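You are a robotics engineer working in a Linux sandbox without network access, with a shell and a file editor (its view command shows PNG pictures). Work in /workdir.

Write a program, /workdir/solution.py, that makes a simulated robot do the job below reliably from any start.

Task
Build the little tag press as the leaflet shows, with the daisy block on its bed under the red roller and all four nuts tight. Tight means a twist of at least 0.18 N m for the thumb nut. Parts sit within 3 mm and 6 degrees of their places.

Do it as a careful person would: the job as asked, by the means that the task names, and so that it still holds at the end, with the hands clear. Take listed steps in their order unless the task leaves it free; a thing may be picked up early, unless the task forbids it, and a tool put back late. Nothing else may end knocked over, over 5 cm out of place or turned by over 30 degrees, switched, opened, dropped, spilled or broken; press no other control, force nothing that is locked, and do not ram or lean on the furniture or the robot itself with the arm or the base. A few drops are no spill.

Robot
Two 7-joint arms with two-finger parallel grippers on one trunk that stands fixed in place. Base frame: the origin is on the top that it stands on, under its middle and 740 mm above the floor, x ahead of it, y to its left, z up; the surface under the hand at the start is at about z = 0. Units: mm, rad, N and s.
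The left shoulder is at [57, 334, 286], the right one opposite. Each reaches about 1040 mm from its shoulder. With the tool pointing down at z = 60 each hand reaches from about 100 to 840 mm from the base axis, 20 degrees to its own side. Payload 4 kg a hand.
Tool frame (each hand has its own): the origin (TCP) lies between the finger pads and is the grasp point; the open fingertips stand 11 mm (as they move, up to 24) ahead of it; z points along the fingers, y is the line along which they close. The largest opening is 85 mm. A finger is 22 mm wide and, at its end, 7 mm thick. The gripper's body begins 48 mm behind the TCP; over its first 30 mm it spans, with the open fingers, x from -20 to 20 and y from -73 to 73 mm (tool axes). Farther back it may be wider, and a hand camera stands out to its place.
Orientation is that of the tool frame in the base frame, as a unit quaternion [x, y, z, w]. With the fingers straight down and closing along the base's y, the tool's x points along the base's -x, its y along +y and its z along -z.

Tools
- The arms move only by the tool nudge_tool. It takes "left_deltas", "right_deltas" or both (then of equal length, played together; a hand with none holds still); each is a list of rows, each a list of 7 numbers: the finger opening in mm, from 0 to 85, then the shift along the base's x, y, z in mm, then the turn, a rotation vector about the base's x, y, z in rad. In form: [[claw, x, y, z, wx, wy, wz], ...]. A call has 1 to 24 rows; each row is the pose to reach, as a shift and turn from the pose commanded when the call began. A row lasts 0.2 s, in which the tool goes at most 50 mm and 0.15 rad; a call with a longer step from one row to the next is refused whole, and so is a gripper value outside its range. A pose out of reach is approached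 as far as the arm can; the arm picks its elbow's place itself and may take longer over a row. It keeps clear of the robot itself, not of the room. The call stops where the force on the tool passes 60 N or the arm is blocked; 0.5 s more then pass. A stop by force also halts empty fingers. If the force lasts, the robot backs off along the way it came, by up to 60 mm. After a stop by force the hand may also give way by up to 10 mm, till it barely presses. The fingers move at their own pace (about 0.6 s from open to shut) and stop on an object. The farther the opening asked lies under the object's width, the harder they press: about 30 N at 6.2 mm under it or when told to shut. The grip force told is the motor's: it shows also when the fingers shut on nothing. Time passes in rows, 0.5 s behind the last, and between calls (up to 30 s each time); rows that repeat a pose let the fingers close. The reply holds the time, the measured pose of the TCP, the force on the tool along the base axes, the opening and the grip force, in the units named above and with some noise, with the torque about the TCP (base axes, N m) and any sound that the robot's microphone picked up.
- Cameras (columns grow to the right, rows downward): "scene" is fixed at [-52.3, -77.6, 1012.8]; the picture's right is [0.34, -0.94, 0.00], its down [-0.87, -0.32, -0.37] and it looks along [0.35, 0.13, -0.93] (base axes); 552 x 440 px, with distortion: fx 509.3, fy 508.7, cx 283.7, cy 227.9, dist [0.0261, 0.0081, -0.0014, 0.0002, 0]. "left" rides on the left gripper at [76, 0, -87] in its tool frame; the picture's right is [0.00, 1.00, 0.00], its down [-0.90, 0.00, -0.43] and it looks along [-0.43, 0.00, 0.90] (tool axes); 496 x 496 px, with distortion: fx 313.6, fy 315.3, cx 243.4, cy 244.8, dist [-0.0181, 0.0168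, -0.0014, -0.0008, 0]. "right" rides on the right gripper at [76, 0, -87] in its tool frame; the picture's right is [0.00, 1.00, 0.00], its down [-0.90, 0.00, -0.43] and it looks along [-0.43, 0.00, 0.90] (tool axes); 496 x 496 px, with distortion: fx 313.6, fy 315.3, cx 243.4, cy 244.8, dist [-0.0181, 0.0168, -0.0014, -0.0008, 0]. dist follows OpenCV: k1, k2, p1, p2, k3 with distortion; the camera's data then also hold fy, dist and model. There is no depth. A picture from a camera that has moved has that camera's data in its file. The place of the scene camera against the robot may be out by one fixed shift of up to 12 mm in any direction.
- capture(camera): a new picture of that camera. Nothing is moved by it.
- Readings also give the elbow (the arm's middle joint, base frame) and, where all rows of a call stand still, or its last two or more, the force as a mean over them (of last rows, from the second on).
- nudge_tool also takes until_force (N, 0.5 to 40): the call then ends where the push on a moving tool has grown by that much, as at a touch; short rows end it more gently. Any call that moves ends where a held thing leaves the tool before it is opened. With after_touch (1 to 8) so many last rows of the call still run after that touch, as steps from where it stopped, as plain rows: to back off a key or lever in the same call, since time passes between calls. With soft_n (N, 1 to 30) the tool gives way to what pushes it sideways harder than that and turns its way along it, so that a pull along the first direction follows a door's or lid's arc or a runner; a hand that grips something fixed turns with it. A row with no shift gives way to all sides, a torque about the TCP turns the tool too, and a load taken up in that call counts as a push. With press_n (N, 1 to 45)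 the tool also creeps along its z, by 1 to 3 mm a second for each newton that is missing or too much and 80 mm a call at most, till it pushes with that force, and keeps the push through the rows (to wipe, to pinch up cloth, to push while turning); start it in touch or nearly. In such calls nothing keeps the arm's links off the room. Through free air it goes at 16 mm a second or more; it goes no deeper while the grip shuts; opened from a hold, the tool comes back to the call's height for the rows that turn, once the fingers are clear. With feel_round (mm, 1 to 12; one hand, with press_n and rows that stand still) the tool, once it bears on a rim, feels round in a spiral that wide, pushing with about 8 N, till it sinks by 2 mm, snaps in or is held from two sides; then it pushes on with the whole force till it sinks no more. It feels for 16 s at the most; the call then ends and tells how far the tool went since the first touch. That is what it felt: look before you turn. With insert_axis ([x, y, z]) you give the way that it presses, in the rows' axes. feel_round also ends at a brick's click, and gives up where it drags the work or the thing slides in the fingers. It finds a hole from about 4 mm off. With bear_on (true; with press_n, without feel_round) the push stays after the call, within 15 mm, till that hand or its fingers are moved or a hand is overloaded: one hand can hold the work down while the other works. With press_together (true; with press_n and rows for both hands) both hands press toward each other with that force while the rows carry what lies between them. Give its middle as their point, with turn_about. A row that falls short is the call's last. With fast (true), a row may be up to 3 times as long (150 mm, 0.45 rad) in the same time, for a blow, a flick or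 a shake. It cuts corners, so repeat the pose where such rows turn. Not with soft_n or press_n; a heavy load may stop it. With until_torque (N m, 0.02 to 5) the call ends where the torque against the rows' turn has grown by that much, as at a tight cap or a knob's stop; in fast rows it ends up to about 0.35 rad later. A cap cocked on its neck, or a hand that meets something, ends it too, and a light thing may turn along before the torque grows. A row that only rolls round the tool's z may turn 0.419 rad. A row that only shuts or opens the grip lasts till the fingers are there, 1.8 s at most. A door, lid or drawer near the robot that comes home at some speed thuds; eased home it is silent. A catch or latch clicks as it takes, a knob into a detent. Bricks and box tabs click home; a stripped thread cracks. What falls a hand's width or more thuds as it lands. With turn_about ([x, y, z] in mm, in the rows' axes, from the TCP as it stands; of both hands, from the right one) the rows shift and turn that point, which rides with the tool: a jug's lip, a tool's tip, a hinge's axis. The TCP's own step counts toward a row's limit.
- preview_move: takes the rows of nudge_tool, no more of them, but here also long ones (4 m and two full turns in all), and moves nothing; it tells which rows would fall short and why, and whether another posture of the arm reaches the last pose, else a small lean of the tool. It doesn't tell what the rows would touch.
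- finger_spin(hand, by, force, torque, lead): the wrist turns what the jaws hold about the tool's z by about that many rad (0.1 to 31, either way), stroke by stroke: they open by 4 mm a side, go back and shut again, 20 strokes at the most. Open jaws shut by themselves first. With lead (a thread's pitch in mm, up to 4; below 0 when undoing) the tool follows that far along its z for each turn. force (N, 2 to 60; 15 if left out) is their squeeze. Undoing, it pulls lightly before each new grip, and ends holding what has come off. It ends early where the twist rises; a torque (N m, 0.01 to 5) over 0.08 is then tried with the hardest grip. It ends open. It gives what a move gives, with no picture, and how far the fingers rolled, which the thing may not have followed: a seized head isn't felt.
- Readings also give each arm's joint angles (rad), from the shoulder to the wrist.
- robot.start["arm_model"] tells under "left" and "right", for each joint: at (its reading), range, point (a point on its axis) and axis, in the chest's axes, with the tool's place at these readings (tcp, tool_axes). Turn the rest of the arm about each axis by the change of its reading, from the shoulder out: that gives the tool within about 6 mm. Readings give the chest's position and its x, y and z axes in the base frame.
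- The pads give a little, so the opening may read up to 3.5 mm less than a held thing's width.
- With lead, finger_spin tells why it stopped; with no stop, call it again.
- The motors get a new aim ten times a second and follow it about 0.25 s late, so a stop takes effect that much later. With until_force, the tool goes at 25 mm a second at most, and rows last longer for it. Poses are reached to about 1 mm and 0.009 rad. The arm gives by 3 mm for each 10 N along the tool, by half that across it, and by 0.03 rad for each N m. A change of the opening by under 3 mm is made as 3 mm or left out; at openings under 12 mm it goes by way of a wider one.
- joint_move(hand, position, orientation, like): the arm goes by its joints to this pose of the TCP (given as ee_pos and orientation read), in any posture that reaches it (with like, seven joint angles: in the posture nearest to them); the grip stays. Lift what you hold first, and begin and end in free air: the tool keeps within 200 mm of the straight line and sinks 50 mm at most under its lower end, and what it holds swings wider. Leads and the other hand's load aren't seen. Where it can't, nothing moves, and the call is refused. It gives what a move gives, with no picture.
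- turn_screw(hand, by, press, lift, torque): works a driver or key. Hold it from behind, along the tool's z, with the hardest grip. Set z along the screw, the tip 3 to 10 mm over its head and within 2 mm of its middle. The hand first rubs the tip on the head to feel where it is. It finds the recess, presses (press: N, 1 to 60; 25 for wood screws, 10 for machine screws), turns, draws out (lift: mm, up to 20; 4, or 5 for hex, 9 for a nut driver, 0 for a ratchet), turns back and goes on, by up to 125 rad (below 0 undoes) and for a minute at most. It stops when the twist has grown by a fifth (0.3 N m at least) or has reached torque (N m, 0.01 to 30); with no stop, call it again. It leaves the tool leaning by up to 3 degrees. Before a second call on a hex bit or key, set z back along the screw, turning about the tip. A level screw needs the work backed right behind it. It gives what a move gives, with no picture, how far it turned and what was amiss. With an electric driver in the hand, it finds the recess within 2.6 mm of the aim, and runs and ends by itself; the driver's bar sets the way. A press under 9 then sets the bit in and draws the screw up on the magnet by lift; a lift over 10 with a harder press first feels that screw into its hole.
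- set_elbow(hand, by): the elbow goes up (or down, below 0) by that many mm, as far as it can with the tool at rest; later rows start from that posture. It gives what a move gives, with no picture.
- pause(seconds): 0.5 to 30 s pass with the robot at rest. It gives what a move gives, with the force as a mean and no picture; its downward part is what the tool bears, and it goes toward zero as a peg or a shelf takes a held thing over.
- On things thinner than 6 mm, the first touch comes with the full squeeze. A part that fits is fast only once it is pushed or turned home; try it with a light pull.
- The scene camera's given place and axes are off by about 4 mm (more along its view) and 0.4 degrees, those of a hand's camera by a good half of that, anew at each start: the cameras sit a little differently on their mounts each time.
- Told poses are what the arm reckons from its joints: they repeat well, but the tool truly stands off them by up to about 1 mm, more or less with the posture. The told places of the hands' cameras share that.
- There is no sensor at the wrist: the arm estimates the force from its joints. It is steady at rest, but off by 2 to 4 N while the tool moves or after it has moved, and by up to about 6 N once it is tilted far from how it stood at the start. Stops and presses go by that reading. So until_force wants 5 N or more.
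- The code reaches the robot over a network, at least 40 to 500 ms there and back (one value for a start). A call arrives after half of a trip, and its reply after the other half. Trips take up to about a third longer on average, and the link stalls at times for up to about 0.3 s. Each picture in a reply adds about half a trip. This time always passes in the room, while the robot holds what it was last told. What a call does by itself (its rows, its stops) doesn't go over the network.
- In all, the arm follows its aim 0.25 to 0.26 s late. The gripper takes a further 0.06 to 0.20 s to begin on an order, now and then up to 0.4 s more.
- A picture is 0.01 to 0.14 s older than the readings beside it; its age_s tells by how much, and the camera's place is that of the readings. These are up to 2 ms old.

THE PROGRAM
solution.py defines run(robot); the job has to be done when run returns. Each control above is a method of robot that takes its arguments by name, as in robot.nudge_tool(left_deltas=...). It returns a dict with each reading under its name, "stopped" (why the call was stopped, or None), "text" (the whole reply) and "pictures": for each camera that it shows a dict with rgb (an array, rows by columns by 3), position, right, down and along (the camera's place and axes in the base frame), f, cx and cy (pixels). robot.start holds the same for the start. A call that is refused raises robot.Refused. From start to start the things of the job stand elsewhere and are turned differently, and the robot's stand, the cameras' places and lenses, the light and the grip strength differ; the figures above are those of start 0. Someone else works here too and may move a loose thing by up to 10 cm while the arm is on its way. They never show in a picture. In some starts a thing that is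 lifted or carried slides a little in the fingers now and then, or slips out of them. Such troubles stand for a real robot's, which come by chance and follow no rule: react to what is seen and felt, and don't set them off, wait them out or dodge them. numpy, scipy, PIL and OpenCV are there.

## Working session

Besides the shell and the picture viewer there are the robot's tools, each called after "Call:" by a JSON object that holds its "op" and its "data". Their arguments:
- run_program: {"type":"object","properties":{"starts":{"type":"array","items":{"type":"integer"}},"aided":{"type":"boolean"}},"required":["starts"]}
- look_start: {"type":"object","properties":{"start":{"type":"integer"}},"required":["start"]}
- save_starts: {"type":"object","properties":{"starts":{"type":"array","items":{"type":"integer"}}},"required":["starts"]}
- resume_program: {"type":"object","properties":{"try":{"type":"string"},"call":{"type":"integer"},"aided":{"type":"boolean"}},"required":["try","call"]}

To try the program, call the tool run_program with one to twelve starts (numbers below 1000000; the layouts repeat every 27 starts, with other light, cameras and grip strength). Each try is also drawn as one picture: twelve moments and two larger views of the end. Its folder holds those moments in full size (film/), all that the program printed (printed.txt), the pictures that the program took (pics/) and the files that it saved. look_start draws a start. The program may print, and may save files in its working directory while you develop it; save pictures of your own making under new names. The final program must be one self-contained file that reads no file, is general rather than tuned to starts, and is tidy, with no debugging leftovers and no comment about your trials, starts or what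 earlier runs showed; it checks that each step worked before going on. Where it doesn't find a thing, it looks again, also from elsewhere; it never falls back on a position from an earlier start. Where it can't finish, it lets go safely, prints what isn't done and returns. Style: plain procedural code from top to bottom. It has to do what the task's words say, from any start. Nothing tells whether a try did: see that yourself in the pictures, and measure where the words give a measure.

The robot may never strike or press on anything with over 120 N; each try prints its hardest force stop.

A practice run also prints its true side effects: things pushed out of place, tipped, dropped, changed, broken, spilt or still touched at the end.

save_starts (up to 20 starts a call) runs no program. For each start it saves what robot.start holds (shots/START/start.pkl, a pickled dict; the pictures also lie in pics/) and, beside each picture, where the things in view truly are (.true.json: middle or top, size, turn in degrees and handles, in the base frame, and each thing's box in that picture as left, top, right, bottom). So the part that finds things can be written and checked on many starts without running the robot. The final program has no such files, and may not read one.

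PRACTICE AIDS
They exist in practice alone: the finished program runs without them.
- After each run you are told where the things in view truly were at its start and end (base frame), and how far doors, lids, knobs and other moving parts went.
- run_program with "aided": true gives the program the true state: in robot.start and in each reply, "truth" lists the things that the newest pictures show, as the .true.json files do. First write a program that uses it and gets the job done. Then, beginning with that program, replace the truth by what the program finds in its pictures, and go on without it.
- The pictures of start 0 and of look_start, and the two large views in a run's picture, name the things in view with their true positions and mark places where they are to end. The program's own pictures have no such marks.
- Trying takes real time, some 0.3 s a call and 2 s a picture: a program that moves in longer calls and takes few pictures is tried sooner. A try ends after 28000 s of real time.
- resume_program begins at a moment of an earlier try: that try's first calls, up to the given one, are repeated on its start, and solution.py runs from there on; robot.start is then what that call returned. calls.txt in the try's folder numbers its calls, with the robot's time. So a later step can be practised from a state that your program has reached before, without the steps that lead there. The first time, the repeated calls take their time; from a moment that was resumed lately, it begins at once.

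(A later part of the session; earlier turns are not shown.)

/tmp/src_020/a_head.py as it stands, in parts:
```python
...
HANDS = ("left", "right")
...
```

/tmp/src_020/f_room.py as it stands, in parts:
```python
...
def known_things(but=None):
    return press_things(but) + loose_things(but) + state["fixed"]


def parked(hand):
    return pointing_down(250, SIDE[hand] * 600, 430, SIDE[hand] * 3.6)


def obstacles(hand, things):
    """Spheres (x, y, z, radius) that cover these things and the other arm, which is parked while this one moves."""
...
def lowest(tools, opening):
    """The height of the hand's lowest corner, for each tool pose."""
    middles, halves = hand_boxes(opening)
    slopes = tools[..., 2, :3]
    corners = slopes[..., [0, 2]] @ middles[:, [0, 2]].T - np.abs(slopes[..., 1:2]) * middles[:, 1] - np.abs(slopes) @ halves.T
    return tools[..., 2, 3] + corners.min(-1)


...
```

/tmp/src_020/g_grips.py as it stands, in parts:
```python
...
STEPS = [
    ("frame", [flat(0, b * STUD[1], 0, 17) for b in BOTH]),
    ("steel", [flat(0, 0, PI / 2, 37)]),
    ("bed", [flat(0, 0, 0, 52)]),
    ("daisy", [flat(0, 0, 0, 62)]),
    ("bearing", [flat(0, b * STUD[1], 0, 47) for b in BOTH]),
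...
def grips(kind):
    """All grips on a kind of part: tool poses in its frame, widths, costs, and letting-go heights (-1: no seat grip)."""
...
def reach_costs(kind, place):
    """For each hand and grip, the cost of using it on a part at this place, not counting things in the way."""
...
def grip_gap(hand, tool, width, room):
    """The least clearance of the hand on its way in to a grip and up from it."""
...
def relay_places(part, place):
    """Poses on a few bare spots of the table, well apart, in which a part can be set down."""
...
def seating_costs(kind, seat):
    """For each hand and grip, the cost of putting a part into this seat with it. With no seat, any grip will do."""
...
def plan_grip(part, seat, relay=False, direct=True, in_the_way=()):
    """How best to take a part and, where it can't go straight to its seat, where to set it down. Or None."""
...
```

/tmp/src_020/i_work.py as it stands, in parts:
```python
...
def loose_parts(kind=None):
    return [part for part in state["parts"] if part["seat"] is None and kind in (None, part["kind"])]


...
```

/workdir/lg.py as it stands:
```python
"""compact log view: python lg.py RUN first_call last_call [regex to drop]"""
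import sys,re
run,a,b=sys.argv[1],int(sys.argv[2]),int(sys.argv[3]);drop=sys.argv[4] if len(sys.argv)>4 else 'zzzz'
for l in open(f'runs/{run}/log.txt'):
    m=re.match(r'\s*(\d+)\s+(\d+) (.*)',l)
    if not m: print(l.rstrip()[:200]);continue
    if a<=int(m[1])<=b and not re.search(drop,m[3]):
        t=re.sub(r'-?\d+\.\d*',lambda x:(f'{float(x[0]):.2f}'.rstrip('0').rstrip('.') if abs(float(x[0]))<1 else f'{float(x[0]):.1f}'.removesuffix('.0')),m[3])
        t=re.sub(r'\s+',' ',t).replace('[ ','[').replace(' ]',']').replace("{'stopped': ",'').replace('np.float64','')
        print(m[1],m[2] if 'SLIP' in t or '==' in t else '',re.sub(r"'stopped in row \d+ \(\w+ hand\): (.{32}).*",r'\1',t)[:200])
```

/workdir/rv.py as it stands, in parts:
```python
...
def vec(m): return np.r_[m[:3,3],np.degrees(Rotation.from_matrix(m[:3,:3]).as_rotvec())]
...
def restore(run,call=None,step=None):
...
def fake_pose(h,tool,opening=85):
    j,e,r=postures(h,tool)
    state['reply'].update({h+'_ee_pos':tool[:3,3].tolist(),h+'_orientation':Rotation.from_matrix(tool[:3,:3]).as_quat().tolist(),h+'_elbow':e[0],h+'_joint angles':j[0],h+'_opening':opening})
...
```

```bash
cd /workdir; python lg.py 020_start21 24 215 'way|elbow|press|gauge|hover|at grip|gripped' | cut -c1-180
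```

```text
26 97 == slide bar left [158.1 -257.4 -0 -0 -0 22.7] [161.8 -259.6 33.5 -179.1 0 18] [49.5 -49.5 0]
30  move ends the force on the tool changed by
31  slid [47.5 50.9 -12 -0.23 -0.02 0.02] [-2.5 0.2 8.4]
32  move ends None} [1.3 -1.6 6.2 0.1 -0.11 -0.13]
34   TRUTH bar (204, -308, 5) -160 [74, 16, 10]
36  hunt bar 300 [(0.68, [204, -308, -0, -0, -0, 20]), (0.25, [-25, -334, 8, -39, 104, -104])] [[111.6, -294.9, 92], [203.6, -306.9, 12], [403.6, -282.9, 44]]
45  identify bar 68 [(222, 0.98, [204, -308, 0, 0, -0, 20]), (222, 0.98, [204, -308, 0, 0, -0, 20]), (222, 0.98, [204, -308, 0, 0, -0, 20])]
45  ######## step 1 frame cpu 29
45 139 == plan frame left 0 [52.9 -95.7 -0 0 0 16.1] [0 0 89.7 127.3 -127.3 0] False
47  confirm frame [-1.4 -1.2 -0.01 0 -0 0.6] 0.87 0.88
52  load frame [-0.03 -0.02 0 -0 0 -0.08] 0.82 [-0.09 -0.01 0.14 -0.01 0.05 -0.01] 0.82 
53  TEST DROP [89.4 17.3 116.2 -0.39 0.05 -43.9]
54 161 SLIPPED [191 -113 116.4] None}
58   TRUTH frame (145, 39, 37) -61 [74, 28, 100]
60  hunt frame 300 [(0.61, [171, -4, 37, -91, 52, 91]), (0.45, [120, 83, 37, 46, 81, -46])] [[155, 19, 40]]
72  identify frame 36 [(497, 0.89, [170, -4, 37, -91, 52, 91]), (497, 0.89, [170, -5, 37, -91, 52, 91]), (497, 0.89, [170, -4, 37, -91, 52, 91])]
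72 199 == plan frame right 2.2 [612.9 -470 -0 0 0 140.5] [0 0 89.7 127.3 -127.3 0] False
77  confirm frame [-0.02 -3.1 -0.01 0 -0 0.09] 0.87 0.84
82  load frame [-0 -0.01 0 -0 0.03 0.03] 0.85 [-0.08 -0 0.11 -0 0.04 -0.01] 0.84 
84  load frame [-0.01 -0.02 -0.01 -0.06 0.2 -0.05] 0.81 [0.07 -0 -0.11 0 -0.01 -0.01] 0.81 
86  load frame [0.03 -0.01 -0 -0.05 0.05 0.05] 0.82 [0.09 0 -0.13 0 -0.04 -0] 0.82 
88  load frame [0.01 -0.01 -0.01 -0 -0.03 -0.05] 0.82 [0.13 0.01 -0.19 0.01 -0.07 -0] 0.82 
92  move ends the force on the tool changed by
92  down [-0.11 -0.39 3 -0.09 -0.05 0.16] [1.8 0.4 -4.6]
97   TRUTH frame (300, -136, 67) -48 [74, 28, 100]
97  in seat frame [0.75 0.78 -0.99 -0.04 -0.16 0.19] 0.82
97  ######## step 2 frame cpu 40
97 247 == plan frame right 97.1 [170.3 -3.9 37 -91.1 52 91.1] [-37 0 89.7 147.4 -0 103.2] [246.7 25 37 23.5 87.8 -23.5]
99  confirm frame [0.01 1.1 0.34 0.26 -0 0] 0.9 0.8
104  load frame [-0.08 -0 0 0.12 -0.2 0.07] 0.98 [0.14 -0.01 -0.15 0.01 -0.17 0.03] 0.97 
107  load frame [0.46 0.42 0 1.1 0.09 -1.4] 0.27 [-3.4 -0.83 -4.8 -0.73 9.8 1.4] 0.45 SLID
108  move ends the force on the tool changed by
108  set down [-17.6 0.71 6.6 -0.16 -8.4 0.19]
110   heard None
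110 273 SLIPPED [329.9 -38.9 50.3] the held thing left the tool; th
114   TRUTH frame (331, 8, 11) 132 [74, 28, 100]
116  hunt frame 300 [(0.63, [295, -26, 14, -87, 39, -37]), (0.31, [370, 40, 14, -47, -101, 95])] [[321.9, -2.9, 24]]
126  identify frame 36 [(482, 0.91, [293, -25, 14, 46, 102, 96]), (474, 0.91, [294, -25, 14, -87, 39, -37]), (472, 0.91, [294, -25, 14, 46, 102, 96])]
138  set down [-0.44 0.06 -0.64 0.09 0.11 0.24]
141 338 == slide frame right [293.3 -25.5 14.2 45.9 101.9 96] [335.2 -3.4 43.4 0 180 0] [-64.7 26.8 0]
145  move ends the force on the tool changed by
146  slid [64.3 28.1 0.24 0.11 -0.23 -0.11] [2.1 -0.2 7.5]
149   TRUTH frame (275, 33, 11) 111 [74, 28, 100]
151  hunt frame 300 [(0.68, [227, 16, 14, -81, 56, -53]), (0.41, [320, 56, 14, -57, -90, 85])] [[256.6, 33.3, 24]]
157  identify frame 36 [(564, 0.89, [227, 16, 14, 60, 87, 82]), (562, 0.88, [227, 16, 14, 60, 87, 82]), (562, 0.88, [227, 16, 14, 60, 87, 82])]
157 374 == plan steel right 34 [147.9 128.9 21 0 -0 49.6] [0 0 13.1 180 0 0] [170 -20 14.7 0 0 90]
160  confirm steel [-1.4 2.4 -0 -0 -0 -2.3] 0.74 0.71
165  load steel [0 -0 0 0 -0.02 0.06] 0.76 [-0.1 0 0.19 0 -0.14 0.01] 0.78 
167  load steel [-0.06 -0.04 0 0.01 -0.03 0.05] 0.76 [-0.16 0 0.31 -0 -0.28 -0.03] 0.76 
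169  move ends the force on the tool changed by
169  set down [0.92 -0.1 0.89 0.01 -0.42 -0.1]
172 406 == plan steel right 27.5 [170 -20 14.7 0 0 90] [0 0 13.1 180 0 0] [170 -20 14.7 0 0 90]
174   TRUTH steel (170, -19, 15) 0 [29, 29, 116]
174  confirm steel [1.2 -0.07 -0 -0 -0 -0.12] 0.78 0.7
179  load steel [-0.09 -0.07 0.01 0.02 -0.04 0.09] 0.77 [-0.21 0 0.45 0 -0.39 -0.06] 0.78 
181  load steel [-0 0.01 0 -0 -0.04 -0.06] 0.74 [-0.14 -0 0.33 0 -0.3 -0.01] 0.76 
183  set down [-0.26 -0.53 0.29 -0.11 -0.12 -0.18]
186 425 == plan steel right 27.5 [170 -20 14.7 0 0 90] [0 0 13.1 180 0 0] [170 -20 14.7 0 0 90]
188  confirm steel [-0.14 -0.16 -0 -0 -0 -0.31] 0.7 0.71
193  load steel [-0.07 -0.06 0.01 0.02 -0.07 0.01] 0.78 [-0.18 -0.02 0.42 0.01 -0.37 -0.02] 0.79 
195  load steel [0.01 0.01 0 -0 -0.05 -0.03] 0.8 [-0.12 0 0.27 -0 -0.24 -0.02] 0.8 
197  set down [0.69 -0.67 -0.01 -0.03 -0.12 -0.13]
200 444 == plan steel right 27.5 [170 -20 14.7 0 0 90] [0 0 13.1 180 0 0] [170 -20 14.7 0 0 90]
202  confirm steel [0.65 -0.25 -0 -0 -0 -0.29] 0.73 0.71
207  load steel [-0.11 -0.08 0.01 0.02 -0.03 0.13] 0.76 [-0.19 -0.01 0.44 0 -0.41 -0.04] 0.73 
209  load steel [-0 0 0 -0 -0.07 -0.03] 0.71 [-0.17 -0.03 0.41 0.01 -0.39 -0.04] 0.7 
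211  set down [-0.25 -0.42 -0.01 0 -0.12 0.12]
214 464 == plan steel right 27.5 [170 -20 14.7 0 0 90] [0 0 13.1 180 0 0] [170 -20 14.7 0 0 90]
```

```bash
cd /workdir; python lg.py 020_start24 24 400 'way|elbow|press \[|gauge|hover|at grip|gripped|load |confirm|move ends|set down|down' | cut -c1-160 | head -32; echo; python lg.py 020_start0 24 400 'way|elbow|press \[|gauge|hover|at grip|gripped|load |confirm|move ends|set down|down' | cut -c1-160 | head -30
```

```text
26  ######## step 1 frame cpu 19
26 103 == plan frame left 2.2 [355.7 275.6 -0 -0 -0 67] [0 0 89.7 127.3 -127.3 0] False
34  TEST DROP [62.6 -76.1 159.8 0.38 -0.2 -2.5]
35   SOUND thud
35 124 SLIPPED [360.8 -114 160.3] None, 'heard': 'thud'}
39   TRUTH frame (422, -123, 22) -87 [74, 28, 100]
39   TRUTH pressure (393, -118, 9) -168 [30, 22, 19]
41  hunt frame 300 [(0.37, [370, -128, 14, -74, 69, -65]), (0.2, [373, -116, 37, -12, 89, 12])] [[408.8, -118, 32]]
50  identify frame 38 [(528, 0.89, [373, -127, 31, 81, 77, 71]), (528, 0.89, [373, -127, 31, -74, 78, -56]), (528, 0.89, [373, -127, 31, -74, 78, -56])]
50 154 == plan frame right 2.2 [551.7 -624.1 -0 -0 -0 76.9] [0 0 89.7 127.3 -127.3 0] False
77   TRUTH frame (327, -173, 67) 83 [74, 28, 100]
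77  in seat frame [-1 0.5 -0.53 0.31 0.2 0.09] 0.88
77  ######## step 2 frame cpu 32
77 212 == plan pressure right 25 [406.5 -23.5 -0 -0 -0 -0.11] [0 0 34 180 0 0] [390 -20 0 0 0 0]
92 243 == plan pressure right 25 [390 -20 0 0 0 0] [0 0 34 180 0 0] [390 -20 0 0 0 0]
94   TRUTH pressure (390, -20, 9) 0 [30, 22, 19]
106 268 == plan pressure right 25 [390 -20 0 0 0 0] [0 0 34 180 0 0] [390 -20 0 0 0 0]
120 292 == plan pressure right 25 [390 -20 0 0 0 0] [0 0 34 180 0 0] [390 -20 0 0 0 0]
134 316 == plan pressure right 25 [390 -20 0 0 0 0] [0 0 34 180 0 0] [390 -20 0 0 0 0]
148 340 == plan pressure right 25 [390 -20 0 0 0 0] [0 0 34 180 0 0] [390 -20 0 0 0 0]
162 364 == plan pressure right 25 [390 -20 0 0 0 0] [0 0 34 180 0 0] [390 -20 0 0 0 0]
176 388 == plan pressure right 25 [390 -20 0 0 0 0] [0 0 34 180 0 0] [390 -20 0 0 0 0]
190 412 == plan pressure right 25 [390 -20 0 0 0 0] [0 0 34 180 0 0] [390 -20 0 0 0 0]
204 436 == plan pressure right 25 [390 -20 0 0 0 0] [0 0 34 180 0 0] [390 -20 0 0 0 0]
218 459 == plan pressure right 25 [390 -20 0 0 0 0] [0 0 34 180 0 0] [390 -20 0 0 0 0]
232 483 == plan pressure right 25 [390 -20 0 0 0 0] [0 0 34 180 0 0] [390 -20 0 0 0 0]
246 507 == plan pressure right 25 [390 -20 0 0 0 0] [0 0 34 180 0 0] [390 -20 0 0 0 0]
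260 531 == plan pressure right 25 [390 -20 0 0 0 0] [0 0 34 180 0 0] [390 -20 0 0 0 0]
274 555 == plan pressure right 25 [390 -20 0 0 0 0] [0 0 34 180 0 0] [390 -20 0 0 0 0]
288 578 == plan pressure right 25 [390 -20 0 0 0 0] [0 0 34 180 0 0] [390 -20 0 0 0 0]
302 602 == plan pressure right 25 [390 -20 0 0 0 0] [0 0 34 180 0 0] [390 -20 0 0 0 0]
316 626 == plan pressure right 25 [390 -20 0 0 0 0] [0 0 34 180 0 0] [390 -20 0 0 0 0]

25  ######## step 1 frame cpu 19
25 98 == plan frame left 0.09 [135.1 -73.6 -0 0 -0 34.3] [0 0 89.7 127.3 -127.3 0] False
34  TEST DROP [-54.9 45 161.2 0.14 0.15 -145.6]
35   SOUND thud
35 119 SLIPPED [327.8 33.4 161.5] None, 'heard': 'thud'}
39   TRUTH bearing (197, 93, 25) -158 [30, 22, 50]
39   TRUTH frame (184, -20, 18) -87 [74, 28, 100]
39   TRUTH nut (126, 6, 8) -161 [26, 26, 15]
41  hunt frame 300 [(0.37, [231, -17, 14, -70, -74, 70]), (0.22, [134, -22, 14, -73, 70, -66])] [[203.8, -18.6, 32]]
48  identify frame 38 [(525, 0.88, [234, -17, 15, 71, -62, -71]), (524, 0.88, [234, -17, 15, 71, -62, -71]), (524, 0.88, [234, -17, 15, 71, -62, -71])]
48 141 == plan frame left 3.2 [350.6 307.1 -0 -0 -0 156.6] [0 0 89.7 127.3 -127.3 0] False
75   TRUTH frame (394, 121, 67) 113 [74, 28, 100]
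75  in seat frame [0.91 0.9 -0.89 0.29 -0.18 -0.07] 0.88
75  ######## step 2 frame cpu 31
75 195 == plan nut left 25 [239.7 -84.6 -0 0 0 -0] [0 0 27.2 127.3 -127.3 0] [390 -40 0 0 0 0]
89 221 == plan bearing right 26.5 [199.4 90.7 -0 0 0 24.3] [0 0 59.5 0 180 0] [210 80 0 0 0 30]
97   TRUTH nut (389, -40, 8) 49 [26, 26, 15]
109 263 == plan bearing right 25 [210 80 0 0 0 30] [0 0 59.5 0 180 0] [210 80 0 0 0 30]
111   TRUTH bearing (210, 80, 25) -151 [30, 22, 50]
123 286 == plan bearing right 25 [210 80 0 0 0 30] [0 0 59.5 0 180 0] [210 80 0 0 0 30]
137 310 == plan bearing right 25 [210 80 0 0 0 30] [0 0 59.5 0 180 0] [210 80 0 0 0 30]
151 332 == plan bearing right 25 [210 80 0 0 0 30] [0 0 59.5 0 180 0] [210 80 0 0 0 30]
165 355 == plan bearing right 25 [210 80 0 0 0 30] [0 0 59.5 0 180 0] [210 80 0 0 0 30]
179 378 == plan bearing right 25 [210 80 0 0 0 30] [0 0 59.5 0 180 0] [210 80 0 0 0 30]
193 400 == plan bearing right 25 [210 80 0 0 0 30] [0 0 59.5 0 180 0] [210 80 0 0 0 30]
207 423 == plan bearing right 25 [210 80 0 0 0 30] [0 0 59.5 0 180 0] [210 80 0 0 0 30]
221 446 == plan bearing right 25 [210 80 0 0 0 30] [0 0 59.5 0 180 0] [210 80 0 0 0 30]
235 470 == plan bearing right 25 [210 80 0 0 0 30] [0 0 59.5 0 180 0] [210 80 0 0 0 30]
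249 494 == plan bearing right 25 [210 80 0 0 0 30] [0 0 59.5 0 180 0] [210 80 0 0 0 30]
255   heard None
```

```bash
cd /workdir; python lg.py 020_start3 130 700 'way|elbow|press \[|gauge|hover|at grip|gripped|move ends' | cut -c1-170 | grep -n -A70 "step 4" | cut -d- -f2- | head -90
```

```text
99:474  ######## step 4 bed cpu 130
474 1068 == plan bed right 0.56 [371.8 -377 -0 -0 0 97.8] [-66 0 20.8 0 180 0] False
476  confirm bed [-1.5 1.9 -0.02 -0 0 -0.4] 0.85 0.76
481  load bed [-0.31 0.16 0 -0.02 0.28 0.1] 0.79 [0.78 -0.06 -2.2 -0 1.9 -0.01] 0.99 SLID
483  TEST DROP [-52.1 0.79 165.5 0.06 0.22 167.8]
484 1088 SLIPPED [308.1 -34 165.2] None}
488   TRUTH bed (309, -118, 36) 116 [160, 56, 14]
490  hunt bed 300 [(0.23, [292, -134, -0, -0, -0, 137]), (0.15, [44, -369, 14, -62, 169, 0])] [[304.1, -110, 40]]
496  identify bed 40 [(531, 0.93, [308, -116, 27, 12, 20, -63]), (530, 0.93, [308, -116, 26, 12, 20, -63]), (530, 0.93, [308, -116, 27, 12, 20, -63])]
496 1108 == plan bed right 48.5 [307.9 -115.8 26.5 12.2 19.9 -63.5] [-33 0 22 0 170 0] [430 -360 0 -0 -0 -150]
498  confirm bed [-0.49 0.37 -0.17 0 -0 -0.01] 0.88 0.88
503  load bed [-0 -0.04 0 -0.21 -0.03 0.02] 0.91 [-0.01 0 0.02 -0 -0.01 0] 0.91 
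505  load bed [0.07 0.04 -0.01 -0.12 0.03 -0.05] 0.92 [0.02 0 -0.05 -0 0.02 0] 0.92 
507  set down [-0.55 -0.52 -0.01 0.18 -0.24 0.01]
510 1143 == plan bed right 0 [430 -360 0 -0 -0 -150] [-66 0 20.8 0 180 0] False
512   TRUTH bed (431, -358, 7) 30 [160, 56, 14]
512  confirm bed [-3.8 -0.49 -0.02 0 0 0.43] 0.79 0.75
517  load bed [-0.04 0.12 0 -0.08 0.02 0.14] 0.9 [-0.56 -0.06 1.3 -0 -1.1 -0.12] 0.88 
519  load bed [-0.2 -0.01 -0 0.01 0.12 -0.02] 0.9 [0.21 0 -0.64 0.02 0.58 -0.02] 0.96 
521  load bed [0.04 0.05 -0 0.04 -0.01 0.03] 0.83 [0.21 -0.04 -0.55 0 0.45 -0.06] 0.87 
523  load bed [-0.01 0.04 -0 0.07 0.03 0.04] 0.81 [0.2 -0.05 -0.59 0.01 0.52 -0.07] 0.82 
526  down [-0.3 -0.01 5.2 -0.08 -0.08 -0.28] [-0.2 -0.6 1]
531   TRUTH bed (303, 18, 59) 94 [160, 56, 14]
531  in seat bed [1.9 -0.19 -0.46 -0 0.08 0.05] 0.98
535  hunt bed 300 [] [[303.2, 8.2, 64], [479.2, 16.2, 60]]
541  identify bed 36 [(458, 0.95, [303, 17, 49, -0, 0, -86]), (458, 0.95, [303, 17, 49, 0, 0, 94]), (243, 0.99, [303, 17, 59, 132, -122, -0])]
541 1188 == plan bed right 14 [303 16.9 49.2 -0.28 0.05 -85.6] [0 0 29.8 127.3 -127.3 0] False
543  confirm bed [-0.41 -0.16 0.02 0 0 -0.11] 0.85 0.72
548  load bed [-0.08 -0.13 0.01 -0.12 0.07 -0.15] 0.89 [-0.03 -0 0.03 0 0.03 0] 0.89 
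550   heard None
550 1214 SLIPPED [302.3 19.9 154.5] the held thing left the tool; th
554   TRUTH bed (302, 18, 145) -5 [160, 56, 14]
556  hunt bed 300 [(0.19, [44, 152, 14, -7, -180, 0]), (0.15, [328, -82, 14, -7, -180, 0])] [[306.3, 19.9, 128]]
562  identify bed 36 [(-82, 0.37, [305, 12, 148, -147, 6, -2]), (-100, 0.34, [303, 13, 150, 6, 171, 50]), (-102, 0.36, [307, 9, 142, 6, 166, 65])]
570  identify bed 38 [(-51, 0.46, [302, 17, 137, -4, 33, 172]), (-83, 0.37, [303, 22, 150, 8, 172, -45]), (-132, 0.31, [299, 16, 134, 6, 147, 98])]
578  identify bed 6 [(0, (0), [303, 18, 55, 2, 0, 102]), (0, 0, [303, 19, 66, 122, 132, 0]), (0, (0), [303, 18, 55, 2, 0, 102])]
589  hunt bed 420 [(0.16, [44, 152, 14, -7, -180, 0]), (0.15, [329, -123, 14, 1, 180, -0])] [[306.3, 15.9, 136], [486.3, 83.9, 88]]
593   TRUTH bed (314, -28, 45) 4 [160, 56, 14]
611  hunt bed 0 [(0.19, [19, 331, 14, 176, -38, -0]), (0.15, [44, 152, 14, -7, -180, 0])] []
622  hunt bed 330 [(0.19, [19, 331, 14, 176, -38, -0]), (0.15, [328, -82, 14, -7, -180, 0])] [[491.2, 99, 64]]
623  end
```

```bash
cd /workdir; export OMP_NUM_THREADS=1 OPENBLAS_NUM_THREADS=1; cat > t2.py <<'E'
from rv import *
import time
for run,call in (('020_start21',157),('020_start24',77),('020_start0',75)):
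    restore(run,call)
    for h in HANDS: fake_pose(h,parked(h))
    part=[p for p in loose_parts('frame')][0];seat=STEPS[0][1][1]
    print(run,vec(part['pose']).round(),'up',part['pose'][2,:3].round(2))
    poses,widths,base,hts=grips('frame')
    c=reach_costs('frame',part['pose'])
    for row,h in enumerate(HANDS):
        room=obstacles(h,known_things(part))
        ks=np.flatnonzero(np.isfinite(c[row]))
        g=[grip_gap(h,part['pose']@poses[k],widths[k],room) for k in ks]
        print('  ',h,len(ks),[(int(k),int(widths[k]),round(float(np.degrees(np.arccos(-poses[k][2,2])))),round(float(x))) for k,x in zip(ks,g) if x>0.3][:14])
    pl=relay_places(part,part['pose'])
    print('  places',len(pl),{(round(p[0,3],-1),round(p[1,3],-1),round(p[2,2],1)) for p in pl if p[2,2]>0.9})
    print('  seat',np.flatnonzero(np.isfinite(seating_costs('frame',seat))))
    t0=time.time();print('  plan',plan_grip(part,seat,True,False),time.time()-t0)
E
python t2.py; grep -h -B30 SLIPPED runs/01[5-7]_*/log.txt | grep -E "== plan|SLIPPED" | awk '/== plan/{k=$5} /SLIPPED/{print k, $0}' | sed -E 's/\{.*//' | awk '{$2="";$3="";$4="";print}' | sort | tr -s ' ' | paste - - - | cut -c1-150
```

```text
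bearing [ 264.59 -172.3 30.1 ]	bearing [ 317.32 -216.75 84.4 ]	bearing [ 457.92 -129.58 58.19]
bearing [231.04 74.08 120. ]	bed [ 402.94 -134.38 73.94]	bed [115.57 203.95 29.65]
bed [284.02 -88.26 79.73]	daisy [390.38 8.97 134.19]	frame [ 26.41 132.07 115.75]
frame [ 293.1 -181.83 34.4 ]	frame [ 314.8 -181.65 34.59]	frame [ 402.98 -462.24 71.76]
frame [901.63 260.3 93.68]	nut [186.8 -35.21 30.29]	nut [229.28 2.69 77.69]
nut [261.77 -78.75 46.69]		Traceback (most recent call last):
  File "/workdir/t2.py", line 7, in <module>
    print(run,vec(part['pose']).round(),'up',part['pose'][2,:3].round(2))
              ~~~^^^^^^^^^^^^^^
  File "/workdir/rv.py", line 6, in vec
    def vec(m): return np.r_[m[:3,3],np.degrees(Rotation.from_matrix(m[:3,:3]).as_rotvec())]
                             ~^^^^^^
TypeError: 'NoneType' object is not subscriptable
```

```bash
cd /workdir; export OMP_NUM_THREADS=1 OPENBLAS_NUM_THREADS=1; sed -i "s/('020_start21',157),('020_start24',77),('020_start0',75)/('020_start21',161),('020_start24',82),('020_start0',80)/" t2.py; python t2.py
```

```text
020_start21 [227.  16.  14.  60.  87.  82.] up [ 0.    1.   -0.06]
   left 122 [(65, 74, 135, 3), (66, 74, 135, 3), (67, 74, 135, 3), (70, 74, 125, 30), (71, 74, 125, 30), (72, 74, 125, 29), (75, 74, 110, 30), (76, 74, 110, 30), (77, 74, 110, 28), (78, 74, 110, 26), (80, 74, 100, 30), (81, 74, 100, 28), (82, 74, 100, 27), (83, 74, 100, 25)]
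   right 119 [(65, 74, 135, 3), (66, 74, 135, 3), (67, 74, 135, 3), (70, 74, 125, 30), (71, 74, 125, 30), (72, 74, 125, 29), (75, 74, 110, 30), (76, 74, 110, 30), (77, 74, 110, 28), (78, 74, 110, 26), (80, 74, 100, 30), (81, 74, 100, 28), (82, 74, 100, 27), (83, 74, 100, 25)]
  places 197 {(np.float64(210.0), np.float64(20.0), np.float64(1.0)), (np.float64(350.0), np.float64(-60.0), np.float64(1.0)), (np.float64(390.0), np.float64(-540.0), np.float64(1.0)), (np.float64(290.0), np.float64(0.0), np.float64(1.0)), (np.float64(170.0), np.float64(-60.0), np.float64(1.0)), (np.float64(130.0), np.float64(20.0), np.float64(1.0)), (np.float64(450.0), np.float64(-480.0), np.float64(1.0)), (np.float64(170.0), np.float64(-240.0), np.float64(1.0)), (np.float64(410.0), np.float64(-120.0), np.float64(1.0)), (np.float64(250.0), np.float64(160.0), np.float64(1.0))}
  seat [0 1]
  plan None 2.1379785537719727
020_start24 [ 373. -127.   31.   81.   77.   71.] up [ 0.12  0.97 -0.2 ]
   left 94 [(75, 74, 110, 20), (76, 74, 110, 20), (77, 74, 110, 19), (78, 74, 110, 17), (79, 74, 110, 14), (80, 74, 100, 2), (206, 74, 90, 18), (207, 74, 90, 17), (208, 74, 90, 15), (209, 74, 90, 13), (210, 74, 90, 10), (211, 74, 80, 1), (212, 74, 80, 1), (318, 74, 125, 3)]
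   right 108 [(75, 74, 110, 20), (76, 74, 110, 20), (77, 74, 110, 19), (78, 74, 110, 17), (79, 74, 110, 14), (80, 74, 100, 2), (206, 74, 90, 18), (207, 74, 90, 17), (208, 74, 90, 15), (209, 74, 90, 13), (210, 74, 90, 10), (211, 74, 80, 1), (212, 74, 80, 1), (318, 74, 125, 3)]
  places 185 {(np.float64(490.0), np.float64(240.0), np.float64(1.0)), (np.float64(430.0), np.float64(120.0), np.float64(1.0)), (np.float64(310.0), np.float64(-20.0), np.float64(1.0)), (np.float64(230.0), np.float64(-20.0), np.float64(1.0)), (np.float64(370.0), np.float64(-360.0), np.float64(1.0)), (np.float64(230.0), np.float64(260.0), np.float64(1.0)), (np.float64(470.0), np.float64(40.0), np.float64(1.0)), (np.float64(390.0), np.float64(-200.0), np.float64(1.0)), (np.float64(150.0), np.float64(-40.0), np.float64(1.0)), (np.float64(390.0), np.float64(-280.0), np.float64(1.0)), (np.float64(210.0), np.float64(-300.0), np.float64(1.0))}
  seat [  0   1 830 831]
  plan None 2.063319206237793
020_start0 [234. -17.  15.  71. -62. -71.] up [-0.07  1.    0.06]
   left 182 [(65, 74, 135, 1), (66, 74, 135, 1), (67, 74, 135, 1), (68, 74, 135, 1), (70, 74, 125, 18), (71, 74, 125, 16), (72, 74, 125, 13), (73, 74, 125, 10), (75, 74, 110, 16), (76, 74, 110, 13), (77, 74, 110, 11), (78, 74, 110, 8), (79, 74, 110, 6), (80, 74, 100, 14)]
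   right 178 [(65, 74, 135, 1), (66, 74, 135, 1), (67, 74, 135, 1), (68, 74, 135, 1), (70, 74, 125, 18), (71, 74, 125, 16), (72, 74, 125, 13), (73, 74, 125, 10), (75, 74, 110, 16), (76, 74, 110, 13), (77, 74, 110, 11), (78, 74, 110, 8), (79, 74, 110, 6), (80, 74, 100, 14)]
  places 204 {(np.float64(330.0), np.float64(240.0), np.float64(1.0)), (np.float64(530.0), np.float64(-100.0), np.float64(1.0)), (np.float64(310.0), np.float64(-60.0), np.float64(1.0)), (np.float64(470.0), np.float64(-160.0), np.float64(1.0)), (np.float64(230.0), np.float64(20.0), np.float64(1.0)), (np.float64(230.0), np.float64(-140.0), np.float64(1.0)), (np.float64(230.0), np.float64(-60.0), np.float64(1.0)), (np.float64(370.0), np.float64(320.0), np.float64(1.0)), (np.float64(410.0), np.float64(-40.0), np.float64(1.0)), (np.float64(430.0), np.float64(180.0), np.float64(1.0)), (np.float64(390.0), np.float64(-380.0), np.float64(1.0)), (np.float64(250.0), np.float64(220.0), np.float64(1.0))}
  seat [  0   1 830 831]
  plan None 2.4218311309814453
```

```bash
cd /workdir; export OMP_NUM_THREADS=1 OPENBLAS_NUM_THREADS=1; cat > t2.py <<'E'
from rv import *
import time
for run,call in (('020_start21',161),):
    restore(run,call)
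    for h in HANDS: fake_pose(h,parked(h))
    part=[p for p in loose_parts('frame')][0];seat=STEPS[0][1][1]
    poses,widths,base,hts=grips('frame')
    pl=relay_places(part,part['pose']);up=[p for p in pl if p[2,2]>0.9]
    c=reach_costs('frame',part['pose']);cu=np.array([reach_costs('frame',p) for p in up]).min(0)
    room=obstacles('left',known_things(part))
    for k in range(len(poses)):
        T=part['pose']@poses[k];ang=np.degrees(np.arccos(-poses[k][2,2]));tilt=np.degrees(np.arccos(-T[2,2]))
        if ang<60 and tilt<60: print(k,widths[k],'ang %.0f tilt %.0f'%(ang,tilt),poses[k][:3,3].round(),'camup %.1f'%T[2,0],'low %.1f'%lowest(T,widths[k]),c[:,k].round(),cu[:,k].round(), np.isfinite(c[0,k]) and round(grip_gap('left',T,widths[k],room)))
E
python t2.py | awk 'NR%1==0' | head -60
```

```text
100 74 ang 55 tilt 38 [ 0. 15. 73.] camup -0.6 low 6.8 [15. 16.] [17. 17.] -35
101 74 ang 55 tilt 38 [ 0. 13. 71.] camup -0.6 low 4.4 [13. 14.] [15. 15.] -33
102 74 ang 55 tilt 38 [ 0. 10. 69.] camup -0.6 low 2.1 [11. 12.] [13. 13.] -32
103 74 ang 55 tilt 38 [ 0.  8. 68.] camup -0.6 low -0.3 [inf inf] [11. 11.] False
104 74 ang 55 tilt 38 [ 0.  4. 65.] camup -0.6 low -4.2 [inf inf] [9. 9.] False
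105 74 ang 45 tilt 48 [ 0. 13. 75.] camup -0.7 low -1.1 [inf inf] [16. 16.] False
106 74 ang 45 tilt 48 [ 0. 11. 73.] camup -0.7 low -3.1 [inf inf] [14. 14.] False
107 74 ang 45 tilt 48 [ 0.  9. 71.] camup -0.7 low -5.1 [inf inf] [12. 12.] False
108 74 ang 45 tilt 48 [ 0.  7. 69.] camup -0.7 low -7.1 [inf inf] [10. 10.] False
109 74 ang 45 tilt 48 [ 0.  3. 65.] camup -0.7 low -10.4 [inf inf] [8. 8.] False
110 74 ang 35 tilt 58 [ 0. 11. 77.] camup -0.9 low -25.6 [inf inf] [15. 15.] False
111 74 ang 35 tilt 58 [ 0.  9. 75.] camup -0.9 low -27.2 [inf inf] [13. 13.] False
112 74 ang 35 tilt 58 [ 0.  7. 72.] camup -0.9 low -28.8 [inf inf] [11. 11.] False
113 74 ang 35 tilt 58 [ 0.  6. 70.] camup -0.9 low -30.3 [inf inf] [9. 9.] False
114 74 ang 35 tilt 58 [ 0.  3. 66.] camup -0.9 low -32.9 [inf inf] [7. 7.] False
221 74 ang 55 tilt 38 [ 0. 15. 73.] camup 0.6 low 6.8 [16. 16.] [17. 17.] -35
222 74 ang 55 tilt 38 [ 0. 13. 71.] camup 0.6 low 4.4 [14. 14.] [15. 15.] -33
223 74 ang 55 tilt 38 [ 0. 10. 69.] camup 0.6 low 2.1 [11. 12.] [13. 13.] -32
224 74 ang 55 tilt 38 [ 0.  8. 68.] camup 0.6 low -0.3 [inf inf] [11. 11.] False
225 74 ang 55 tilt 38 [ 0.  4. 65.] camup 0.6 low -4.2 [inf inf] [9. 9.] False
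226 74 ang 45 tilt 48 [ 0. 13. 75.] camup 0.7 low 4.9 [17. 22.] [16. 16.] -33
227 74 ang 45 tilt 48 [ 0. 11. 73.] camup 0.7 low 2.9 [15. 20.] [14. 14.] -35
228 74 ang 45 tilt 48 [ 0.  9. 71.] camup 0.7 low 0.9 [12. 17.] [12. 12.] -37
229 74 ang 45 tilt 48 [ 0.  7. 69.] camup 0.7 low -1.1 [inf inf] [10. 10.] False
230 74 ang 45 tilt 48 [ 0.  3. 65.] camup 0.7 low -4.4 [inf inf] [8. 8.] False
231 74 ang 35 tilt 58 [ 0. 11. 77.] camup 0.9 low 3.2 [18. inf] [15. 15.] -12
232 74 ang 35 tilt 58 [ 0.  9. 75.] camup 0.9 low 1.6 [15. inf] [13. 13.] -15
233 74 ang 35 tilt 58 [ 0.  7. 72.] camup 0.9 low 0.1 [inf inf] [11. 11.] False
234 74 ang 35 tilt 58 [ 0.  6. 70.] camup 0.9 low -1.5 [inf inf] [9. 9.] False
235 74 ang 35 tilt 58 [ 0.  3. 66.] camup 0.9 low -4.1 [inf inf] [7. 7.] False
348 74 ang 55 tilt 38 [ 0. 15. 91.] camup -0.6 low 5.7 [18. 18.] [19. 19.] -49
349 74 ang 55 tilt 38 [ 0. 13. 89.] camup -0.6 low 3.3 [16. 16.] [17. 17.] -50
350 74 ang 55 tilt 38 [ 0. 10. 87.] camup -0.6 low 1.0 [13. 14.] [15. 15.] -49
351 74 ang 55 tilt 38 [ 0.  8. 86.] camup -0.6 low -1.4 [inf inf] [13. 13.] False
352 74 ang 55 tilt 38 [ 0.  4. 83.] camup -0.6 low -5.3 [inf inf] [11. 11.] False
353 74 ang 45 tilt 48 [ 0. 13. 93.] camup -0.7 low -2.2 [inf inf] [18. 18.] False
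354 74 ang 45 tilt 48 [ 0. 11. 91.] camup -0.7 low -4.2 [inf inf] [16. 16.] False
355 74 ang 45 tilt 48 [ 0.  9. 89.] camup -0.7 low -6.2 [inf inf] [14. 14.] False
356 74 ang 45 tilt 48 [ 0.  7. 87.] camup -0.7 low -8.2 [inf inf] [12. 12.] False
357 74 ang 45 tilt 48 [ 0.  3. 83.] camup -0.7 low -11.5 [inf inf] [11. 11.] False
358 74 ang 35 tilt 58 [ 0. 11. 95.] camup -0.9 low -26.7 [inf inf] [17. 17.] False
359 74 ang 35 tilt 58 [ 0.  9. 93.] camup -0.9 low -28.3 [inf inf] [15. 15.] False
360 74 ang 35 tilt 58 [ 0.  7. 90.] camup -0.9 low -29.8 [inf inf] [13. 13.] False
361 74 ang 35 tilt 58 [ 0.  6. 88.] camup -0.9 low -31.4 [inf inf] [11. 11.] False
362 74 ang 35 tilt 58 [ 0.  3. 84.] camup -0.9 low -34.0 [inf inf] [10. 10.] False
477 74 ang 55 tilt 38 [ 0. 15. 91.] camup 0.6 low 5.7 [18. 18.] [19. 19.] -49
478 74 ang 55 tilt 38 [ 0. 13. 89.] camup 0.6 low 3.3 [16. 16.] [17. 17.] -50
479 74 ang 55 tilt 38 [ 0. 10. 87.] camup 0.6 low 1.0 [14. 14.] [15. 15.] -49
480 74 ang 55 tilt 38 [ 0.  8. 86.] camup 0.6 low -1.4 [inf inf] [13. 13.] False
481 74 ang 55 tilt 38 [ 0.  4. 83.] camup 0.6 low -5.3 [inf inf] [11. 11.] False
482 74 ang 45 tilt 48 [ 0. 13. 93.] camup 0.7 low 3.8 [19. 27.] [18. 18.] -18
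483 74 ang 45 tilt 48 [ 0. 11. 91.] camup 0.7 low 1.8 [17. 25.] [16. 16.] -21
484 74 ang 45 tilt 48 [ 0.  9. 89.] camup 0.7 low -0.2 [inf inf] [14. 14.] False
485 74 ang 45 tilt 48 [ 0.  7. 87.] camup 0.7 low -2.2 [inf inf] [12. 12.] False
486 74 ang 45 tilt 48 [ 0.  3. 83.] camup 0.7 low -5.5 [inf inf] [11. 11.] False
487 74 ang 35 tilt 58 [ 0. 11. 95.] camup 0.9 low 2.1 [20. inf] [17. 17.] -27
488 74 ang 35 tilt 58 [ 0.  9. 93.] camup 0.9 low 0.5 [inf inf] [15. 15.] False
489 74 ang 35 tilt 58 [ 0.  7. 90.] camup 0.9 low -1.0 [inf inf] [13. 13.] False
490 74 ang 35 tilt 58 [ 0.  6. 88.] camup 0.9 low -2.6 [inf inf] [11. 11.] False
491 74 ang 35 tilt 58 [ 0.  3. 84.] camup 0.9 low -5.2 [inf inf] [10. 10.] False
```

```bash
cd /workdir; python lg.py 020_start3 24 474 'way|elbow|press \[|gauge|hover|at grip|gripped|move ends|load |confirm|heard|down|hunt|in seat' | cut -c1-135 | awk '{print}' | head -64
```

```text
25  ######## step 1 frame cpu 21
25 101 == plan frame left 0.22 [438.2 343.2 -0 0 0 -6.8] [0 0 89.7 127.3 -127.3 0] False
35  TEST DROP [53.1 -91.5 160.2 0.17 -0.05 -18.9]
36   SOUND thud
40   TRUTH frame (464, 318, 37) -107 [74, 28, 100]
49  identify frame 36 [(433, 0.88, [449, 271, 37, -57, 77, 57]), (432, 0.88, [449, 271, 37, -57, 77, 57]), (432, 0.88, [449, 271, 37, -
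49 150 == plan frame right 39.9 [613 -258.1 -0 0 0 8] [0 -1.7 71.5 -122 122 10.7] [410 -140 0 0 0 60]
64 185 == plan frame right 0.09 [410 -140 0 0 0 60] [0 0 89.7 127.3 -127.3 0] False
66   TRUTH frame (410, -139, 50) -120 [74, 28, 100]
86   TRUTH frame (353, 23, 67) -86 [74, 28, 100]
86  ######## step 2 frame cpu 35
86 217 == plan frame left 50.8 [448.5 270.9 37 -56.5 76.5 56.5] [-35.3 0 92.9 0 125 0] [390 -140 0 0 0 0]
96 239 SLIPPED [451.1 282.2 107] the held thing left the tool; th
100   TRUTH frame (450, 429, 11) 159 [74, 28, 100]
111  identify frame 34 [(499, 0.86, [432, 382, 14, -92, 17, -16]), (498, 0.86, [432, 382, 14, 22, 120, 113]), (498, 0.86, [432, 382, 14
111 269 == plan frame left 86.4 [431.8 382.3 14.2 -92.3 17 -16.1] [0 -9.7 62 -69.3 69.3 69.3] [573.2 365 14.2 -54.2 -93.9 88.4]
119 291 SLIPPED [556 352.9 87.5] the held thing left the tool; th
123   TRUTH frame (508, 376, 11) -113 [74, 28, 100]
131  identify frame 36 [(534, 0.92, [553, 357, 14, 59, -89, -84]), (531, 0.92, [553, 357, 14, 59, -89, -84]), (530, 0.92, [553, 357, 14
131 311 == plan frame left 57.8 [552.8 356.6 14.2 58.6 -89.2 -84] [0 10.4 69.3 94.2 94.2 -49] [210 180 0 0 0 -60]
134  by the joints
145 365 == plan frame left 58 [552.8 356.6 14.2 58.6 -89.2 -84] [0 10.4 69.3 94.2 -94.2 49] [390 -140 0 0 0 90]
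155  by the joints
162  by the joints
164  by the joints
171  by the joints
182  by the joints
192  by the joints
207   TRUTH frame (429, -55, 11) 14 [74, 28, 100]
217  by the joints
219  by the joints
221  by the joints
226  by the joints
228  by the joints
233  identify frame 36 [(348, 0.88, [417, -6, 14, 93, 11, 11]), (348, 0.88, [417, -6, 14, -15, 124, -117]), (348, 0.88, [417, -6, 14, 9
233 573 == plan bar left 33.9 [426.3 51.4 -0 -0 -0 71.7] [0 0 25.8 180 0 0] [350 -140 0 0 0 0]
237  by the joints
238 592 == plan bar left 33.9 [426.3 51.4 -0 -0 -0 71.7] [0 0 25.8 0 180 0] [350 -140 0 0 0 0]
244 604 SLIPPED [426.7 48.9 30.2] the held thing left the tool; th
253  by the joints
257   TRUTH bar (419, 53, 5) -126 [74, 16, 10]
258  by the joints
266  by the joints
278  by the joints
284  identify bar 38 [(52, 0.6, [415, 47, 0, -0, -0, 55]), (50, 0.59, [415, 47, 0, -0, -0, 55]), (50, 0.6, [414, 56, 1, -42, 82, -103])
284 692 == plan bar right 42.6 [414.8 46.6 0 -0 -0 54.5] [3.8 0 26.5 179.3 0 -15.7] [270 180 0 0 0 0]
287 704 == plan bar right 32.5 [419.2 53.2 -0 0 -0 54.6] [0 0 25.8 180 0 0] [410 140 0 0 0 90]
301 726 == plan bar right 25 [410 140 0 0 0 90] [0 0 25.8 180 0 0] [210 180 0 0 0 0]
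303   TRUTH bar (410, 139, 5) -90 [74, 16, 10]
315 749 == slide frame left [416.6 -6.5 14.2 92.9 11.2 10.6] [438.4 -48.5 43.4 0 180 0] [-0 -70 0]
324  slid [-1.8 -70.1 0.14 -0 -0.34 -0.23] [0 3.5 8.5]
331  by the joints
333  by the joints
335  by the joints
339   TRUTH frame (430, -123, 11) 13 [74, 28, 100]
339   TRUTH bar (210, 180, 5) 180 [74, 16, 10]
340  by the joints
342  by the joints
353  identify frame 38 [(554, 0.92, [418, -75, 14, 93, 11, 10]), (554, 0.92, [418, -75, 14, -14, 124, -117]), (554, 0.92, [418, -75, 14
353 828 == plan nut left 25.2 [351.1 -203.2 -0 0 0 -0] [0 0 27.2 155.9 -90 0] [410 140 0 0 0 0]
373 881 == slide frame left [418.4 -74.6 14.2 93 10.9 10.2] [418.1 -122 43.4 0 180 0] [-49.5 -49.5 0]
378  slid [45.6 -48.9 -0.06 0.34 -0.46 -0.23] [1.7 4.7 8.1]
385  by the joints
387  by the joints
```

```bash
cd /workdir; python lg.py 020_start3 86 96 'elbow' | cut -c1-170; echo; python lg.py 020_start3 111 119 'elbow'| cut -c1-170; echo;  python lg.py 020_start3 131 172 'zzz' | cut -c1-230
```

```text
86   TRUTH frame (353, 23, 67) -86 [74, 28, 100]
86  press [-0.24 -0.52 -0.14 -0 0 -0.16] 0.61
86  in seat frame [0.69 -0.73 -1.4 -0.32 0.08 0.08] 0.87
86  ######## step 2 frame cpu 35
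86 217 == plan frame left 50.8 [448.5 270.9 37 -56.5 76.5 56.5] [-35.3 0 92.9 0 125 0] [390 -140 0 0 0 0]
86  way right 37 430
87  way left 17 430.4
90  confirm frame [0 -0.46 0.09 -0.06 -0 -0] 0.86 0.91
91  at grip [0.56 -0.03 -0.46 0.12 -0.08 0.12] [1.1 0.2 -1.4]
92  gripped 15.9 32.5
93  gauge frame [-0.52 -0.16 0.01 -0.09 -0.04 0.13] 0.84 [-0.28 -0.04 2 -0.07 0.22 -0.06] 0.9
95  load frame [-0.12 0.82 0 0.25 -0.05 0.86] 0.23 [-14.5 -0.95 13.6 -0.29 -4.1 -0.8] 0.94 SLID
95  put away
95  way left 27 206
96   heard None
96 239 SLIPPED [451.1 282.2 107] the held thing left the tool; th

111  identify frame 34 [(499, 0.86, [432, 382, 14, -92, 17, -16]), (498, 0.86, [432, 382, 14, 22, 120, 113]), (498, 0.86, [432, 382, 14, -92, 17, -16])]
111 269 == plan frame left 86.4 [431.8 382.3 14.2 -92.3 17 -16.1] [0 -9.7 62 -69.3 69.3 69.3] [573.2 365 14.2 -54.2 -93.9 88.4]
111  way left 9 133.6
113  confirm frame [0.03 0.02 0.07 -0 -0.03 -0] 0.8 0.89
114  at grip [-0.69 0.35 0.43 -0.05 0.06 0.18] [1.1 0.4 -0.4]
115  gripped 74 33.2
116  gauge frame [0.27 -0.06 0.05 0.04 0.01 0.17] 0.67 [-0.15 0.01 1.1 -0.02 0.02 -0.02] 0.88
118  load frame [-0.05 -0 -0.03 -0.06 0.19 0.02] 0.88 [-0.02 -0 -0.11 -0.02 0.1 0.01] 0.87 
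118  way left 21 96
119   heard None
119 291 SLIPPED [556 352.9 87.5] the held thing left the tool; th

131  identify frame 36 [(534, 0.92, [553, 357, 14, 59, -89, -84]), (531, 0.92, [553, 357, 14, 59, -89, -84]), (530, 0.92, [553, 357, 14, -82, -54, 51])]
131 311 == plan frame left 57.8 [552.8 356.6 14.2 58.6 -89.2 -84] [0 10.4 69.3 94.2 94.2 -49] [210 180 0 0 0 -60]
131  way left 30 140
134  move ends None, 'left hand out of reach, approached as far as the arm can': 'row 7 (row 7: joint 7 at its end (1 is at the shoulder); short by 2 mm and 0.16 rad)'} [22.7 -12.7 -9.7 -5.7 -3.1 44]
134  by the joints
134  way left 37 410
136  elbow up 210.2 [-136.1 200.9 206.1] [0.51 0.63 -0.44 0.21 0.13 -0.05] 3.4
141  way left 38 410.4
145  move ends None, 'left hand out of reach, approached as far as the arm can': 'row 5 (row 5: joint 7 at its end (1 is at the shoulder); short by 2 mm and 0.14 rad)'} [86.3 -41.1 -12.4 -2.5 -5 60.4]
145 365 == plan frame left 58 [552.8 356.6 14.2 58.6 -89.2 -84] [0 10.4 69.3 94.2 -94.2 49] [390 -140 0 0 0 90]
145  way left 15 138.6
147  elbow up 141.9 [-106 134.9 139] [-0.55 0.35 -0.27 -0.01 0.11 -0.02] 2.5
149  confirm frame [0.57 -0.09 -0.87 0 0.01 -0] 0.89 0.82
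150  at grip [-0.18 0.72 -0.22 0 -0.03 0.15] [-1.2 0.1 -1.4]
151  gripped 74 33
152  gauge frame [0.61 -0.12 0.03 -0.09 -0.06 0.02] 0.74 [-0.48 0.05 0.72 0.02 -0.28 0.06] 0.77
154  load frame [0.04 -0.04 -0 -0.07 -0.02 0.15] 0.81 [0.03 -0 -0.04 -0 0.01 0] 0.81 
154  way left 32 272
155  move ends None, 'left hand out of reach, approached as far as the arm can': 'row 14 (row 14: joint 7 at its end (1 is at the shoulder); short by 17 mm and 0.12 rad)'} [-16.9 3.8 -1.6 -0.57 0.46 6.8]
155  by the joints
155  way left 37 410
158  elbow up 75.5 [-85.2 -97.9 71.9] [0.17 -0.03 -0.33 -0.02 0.02 -0.07] 2
160  elbow up 62.5 [-68 -90.9 60.9] [-0.51 0.91 0.39 0.14 0.1 -0.1] 2
161  move ends None, 'left hand out of reach, approached as far as the arm can': 'row 9 (row 9: joint 6, 7 at its end (1 is at the shoulder); short by 10 mm and 0.07 rad)'} [0.21 3.2 56.4 3 1 -25.9]
161  put away
161  way left 16 322.9
162  move ends None, 'left hand out of reach, approached as far as the arm can': 'row 4 (row 4: joint 6, 7 at its end (1 is at the shoulder); short by 13 mm and 0.04 rad)'} [119.9 -51.3 -19.4 6.2 -31.1 -9]
162  by the joints
162  way left 10 410
163  move ends None, 'left hand out of reach, approached as far as the arm can': 'row 3 (row 3: joint 6, 7 at its end (1 is at the shoulder); short by 24 mm and 0.07 rad)'} [-0.17 1.4 128.8 -0.38 12.2 -0.3
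163  way left 15 281.2
164  move ends None, 'left hand out of reach, approached as far as the arm can': 'row 1 (row 1: joint 6, 7 at its end (1 is at the shoulder); short by 31 mm and 0.09 rad)'} [170.4 -45.6 -79.4 22.8 -40 -34.
164  by the joints
165  move ends None, 'left hand out of reach, approached as far as the arm can': 'row 1 (row 1: joint 6, 7 at its end (1 is at the shoulder); short by 23 mm and 0.04 rad)'} [1.1 1.7 125.1 -0.66 11.8 0.1]
165  way left 53 284.9
167  elbow up 210.3 [-134.1 -151.1 203.2] [0.22 0.03 -0.18 0 -0 0] 2.8
171  move ends None, 'left hand out of reach, approached as far as the arm can': 'row 9 (row 9: joint 5, 7 at its end (1 is at the shoulder); short by 1 mm and 0.09 rad)'} [0.74 7 5.8 -3.4 0.12 25.7]
171  by the joints
171  way left 37 410
```

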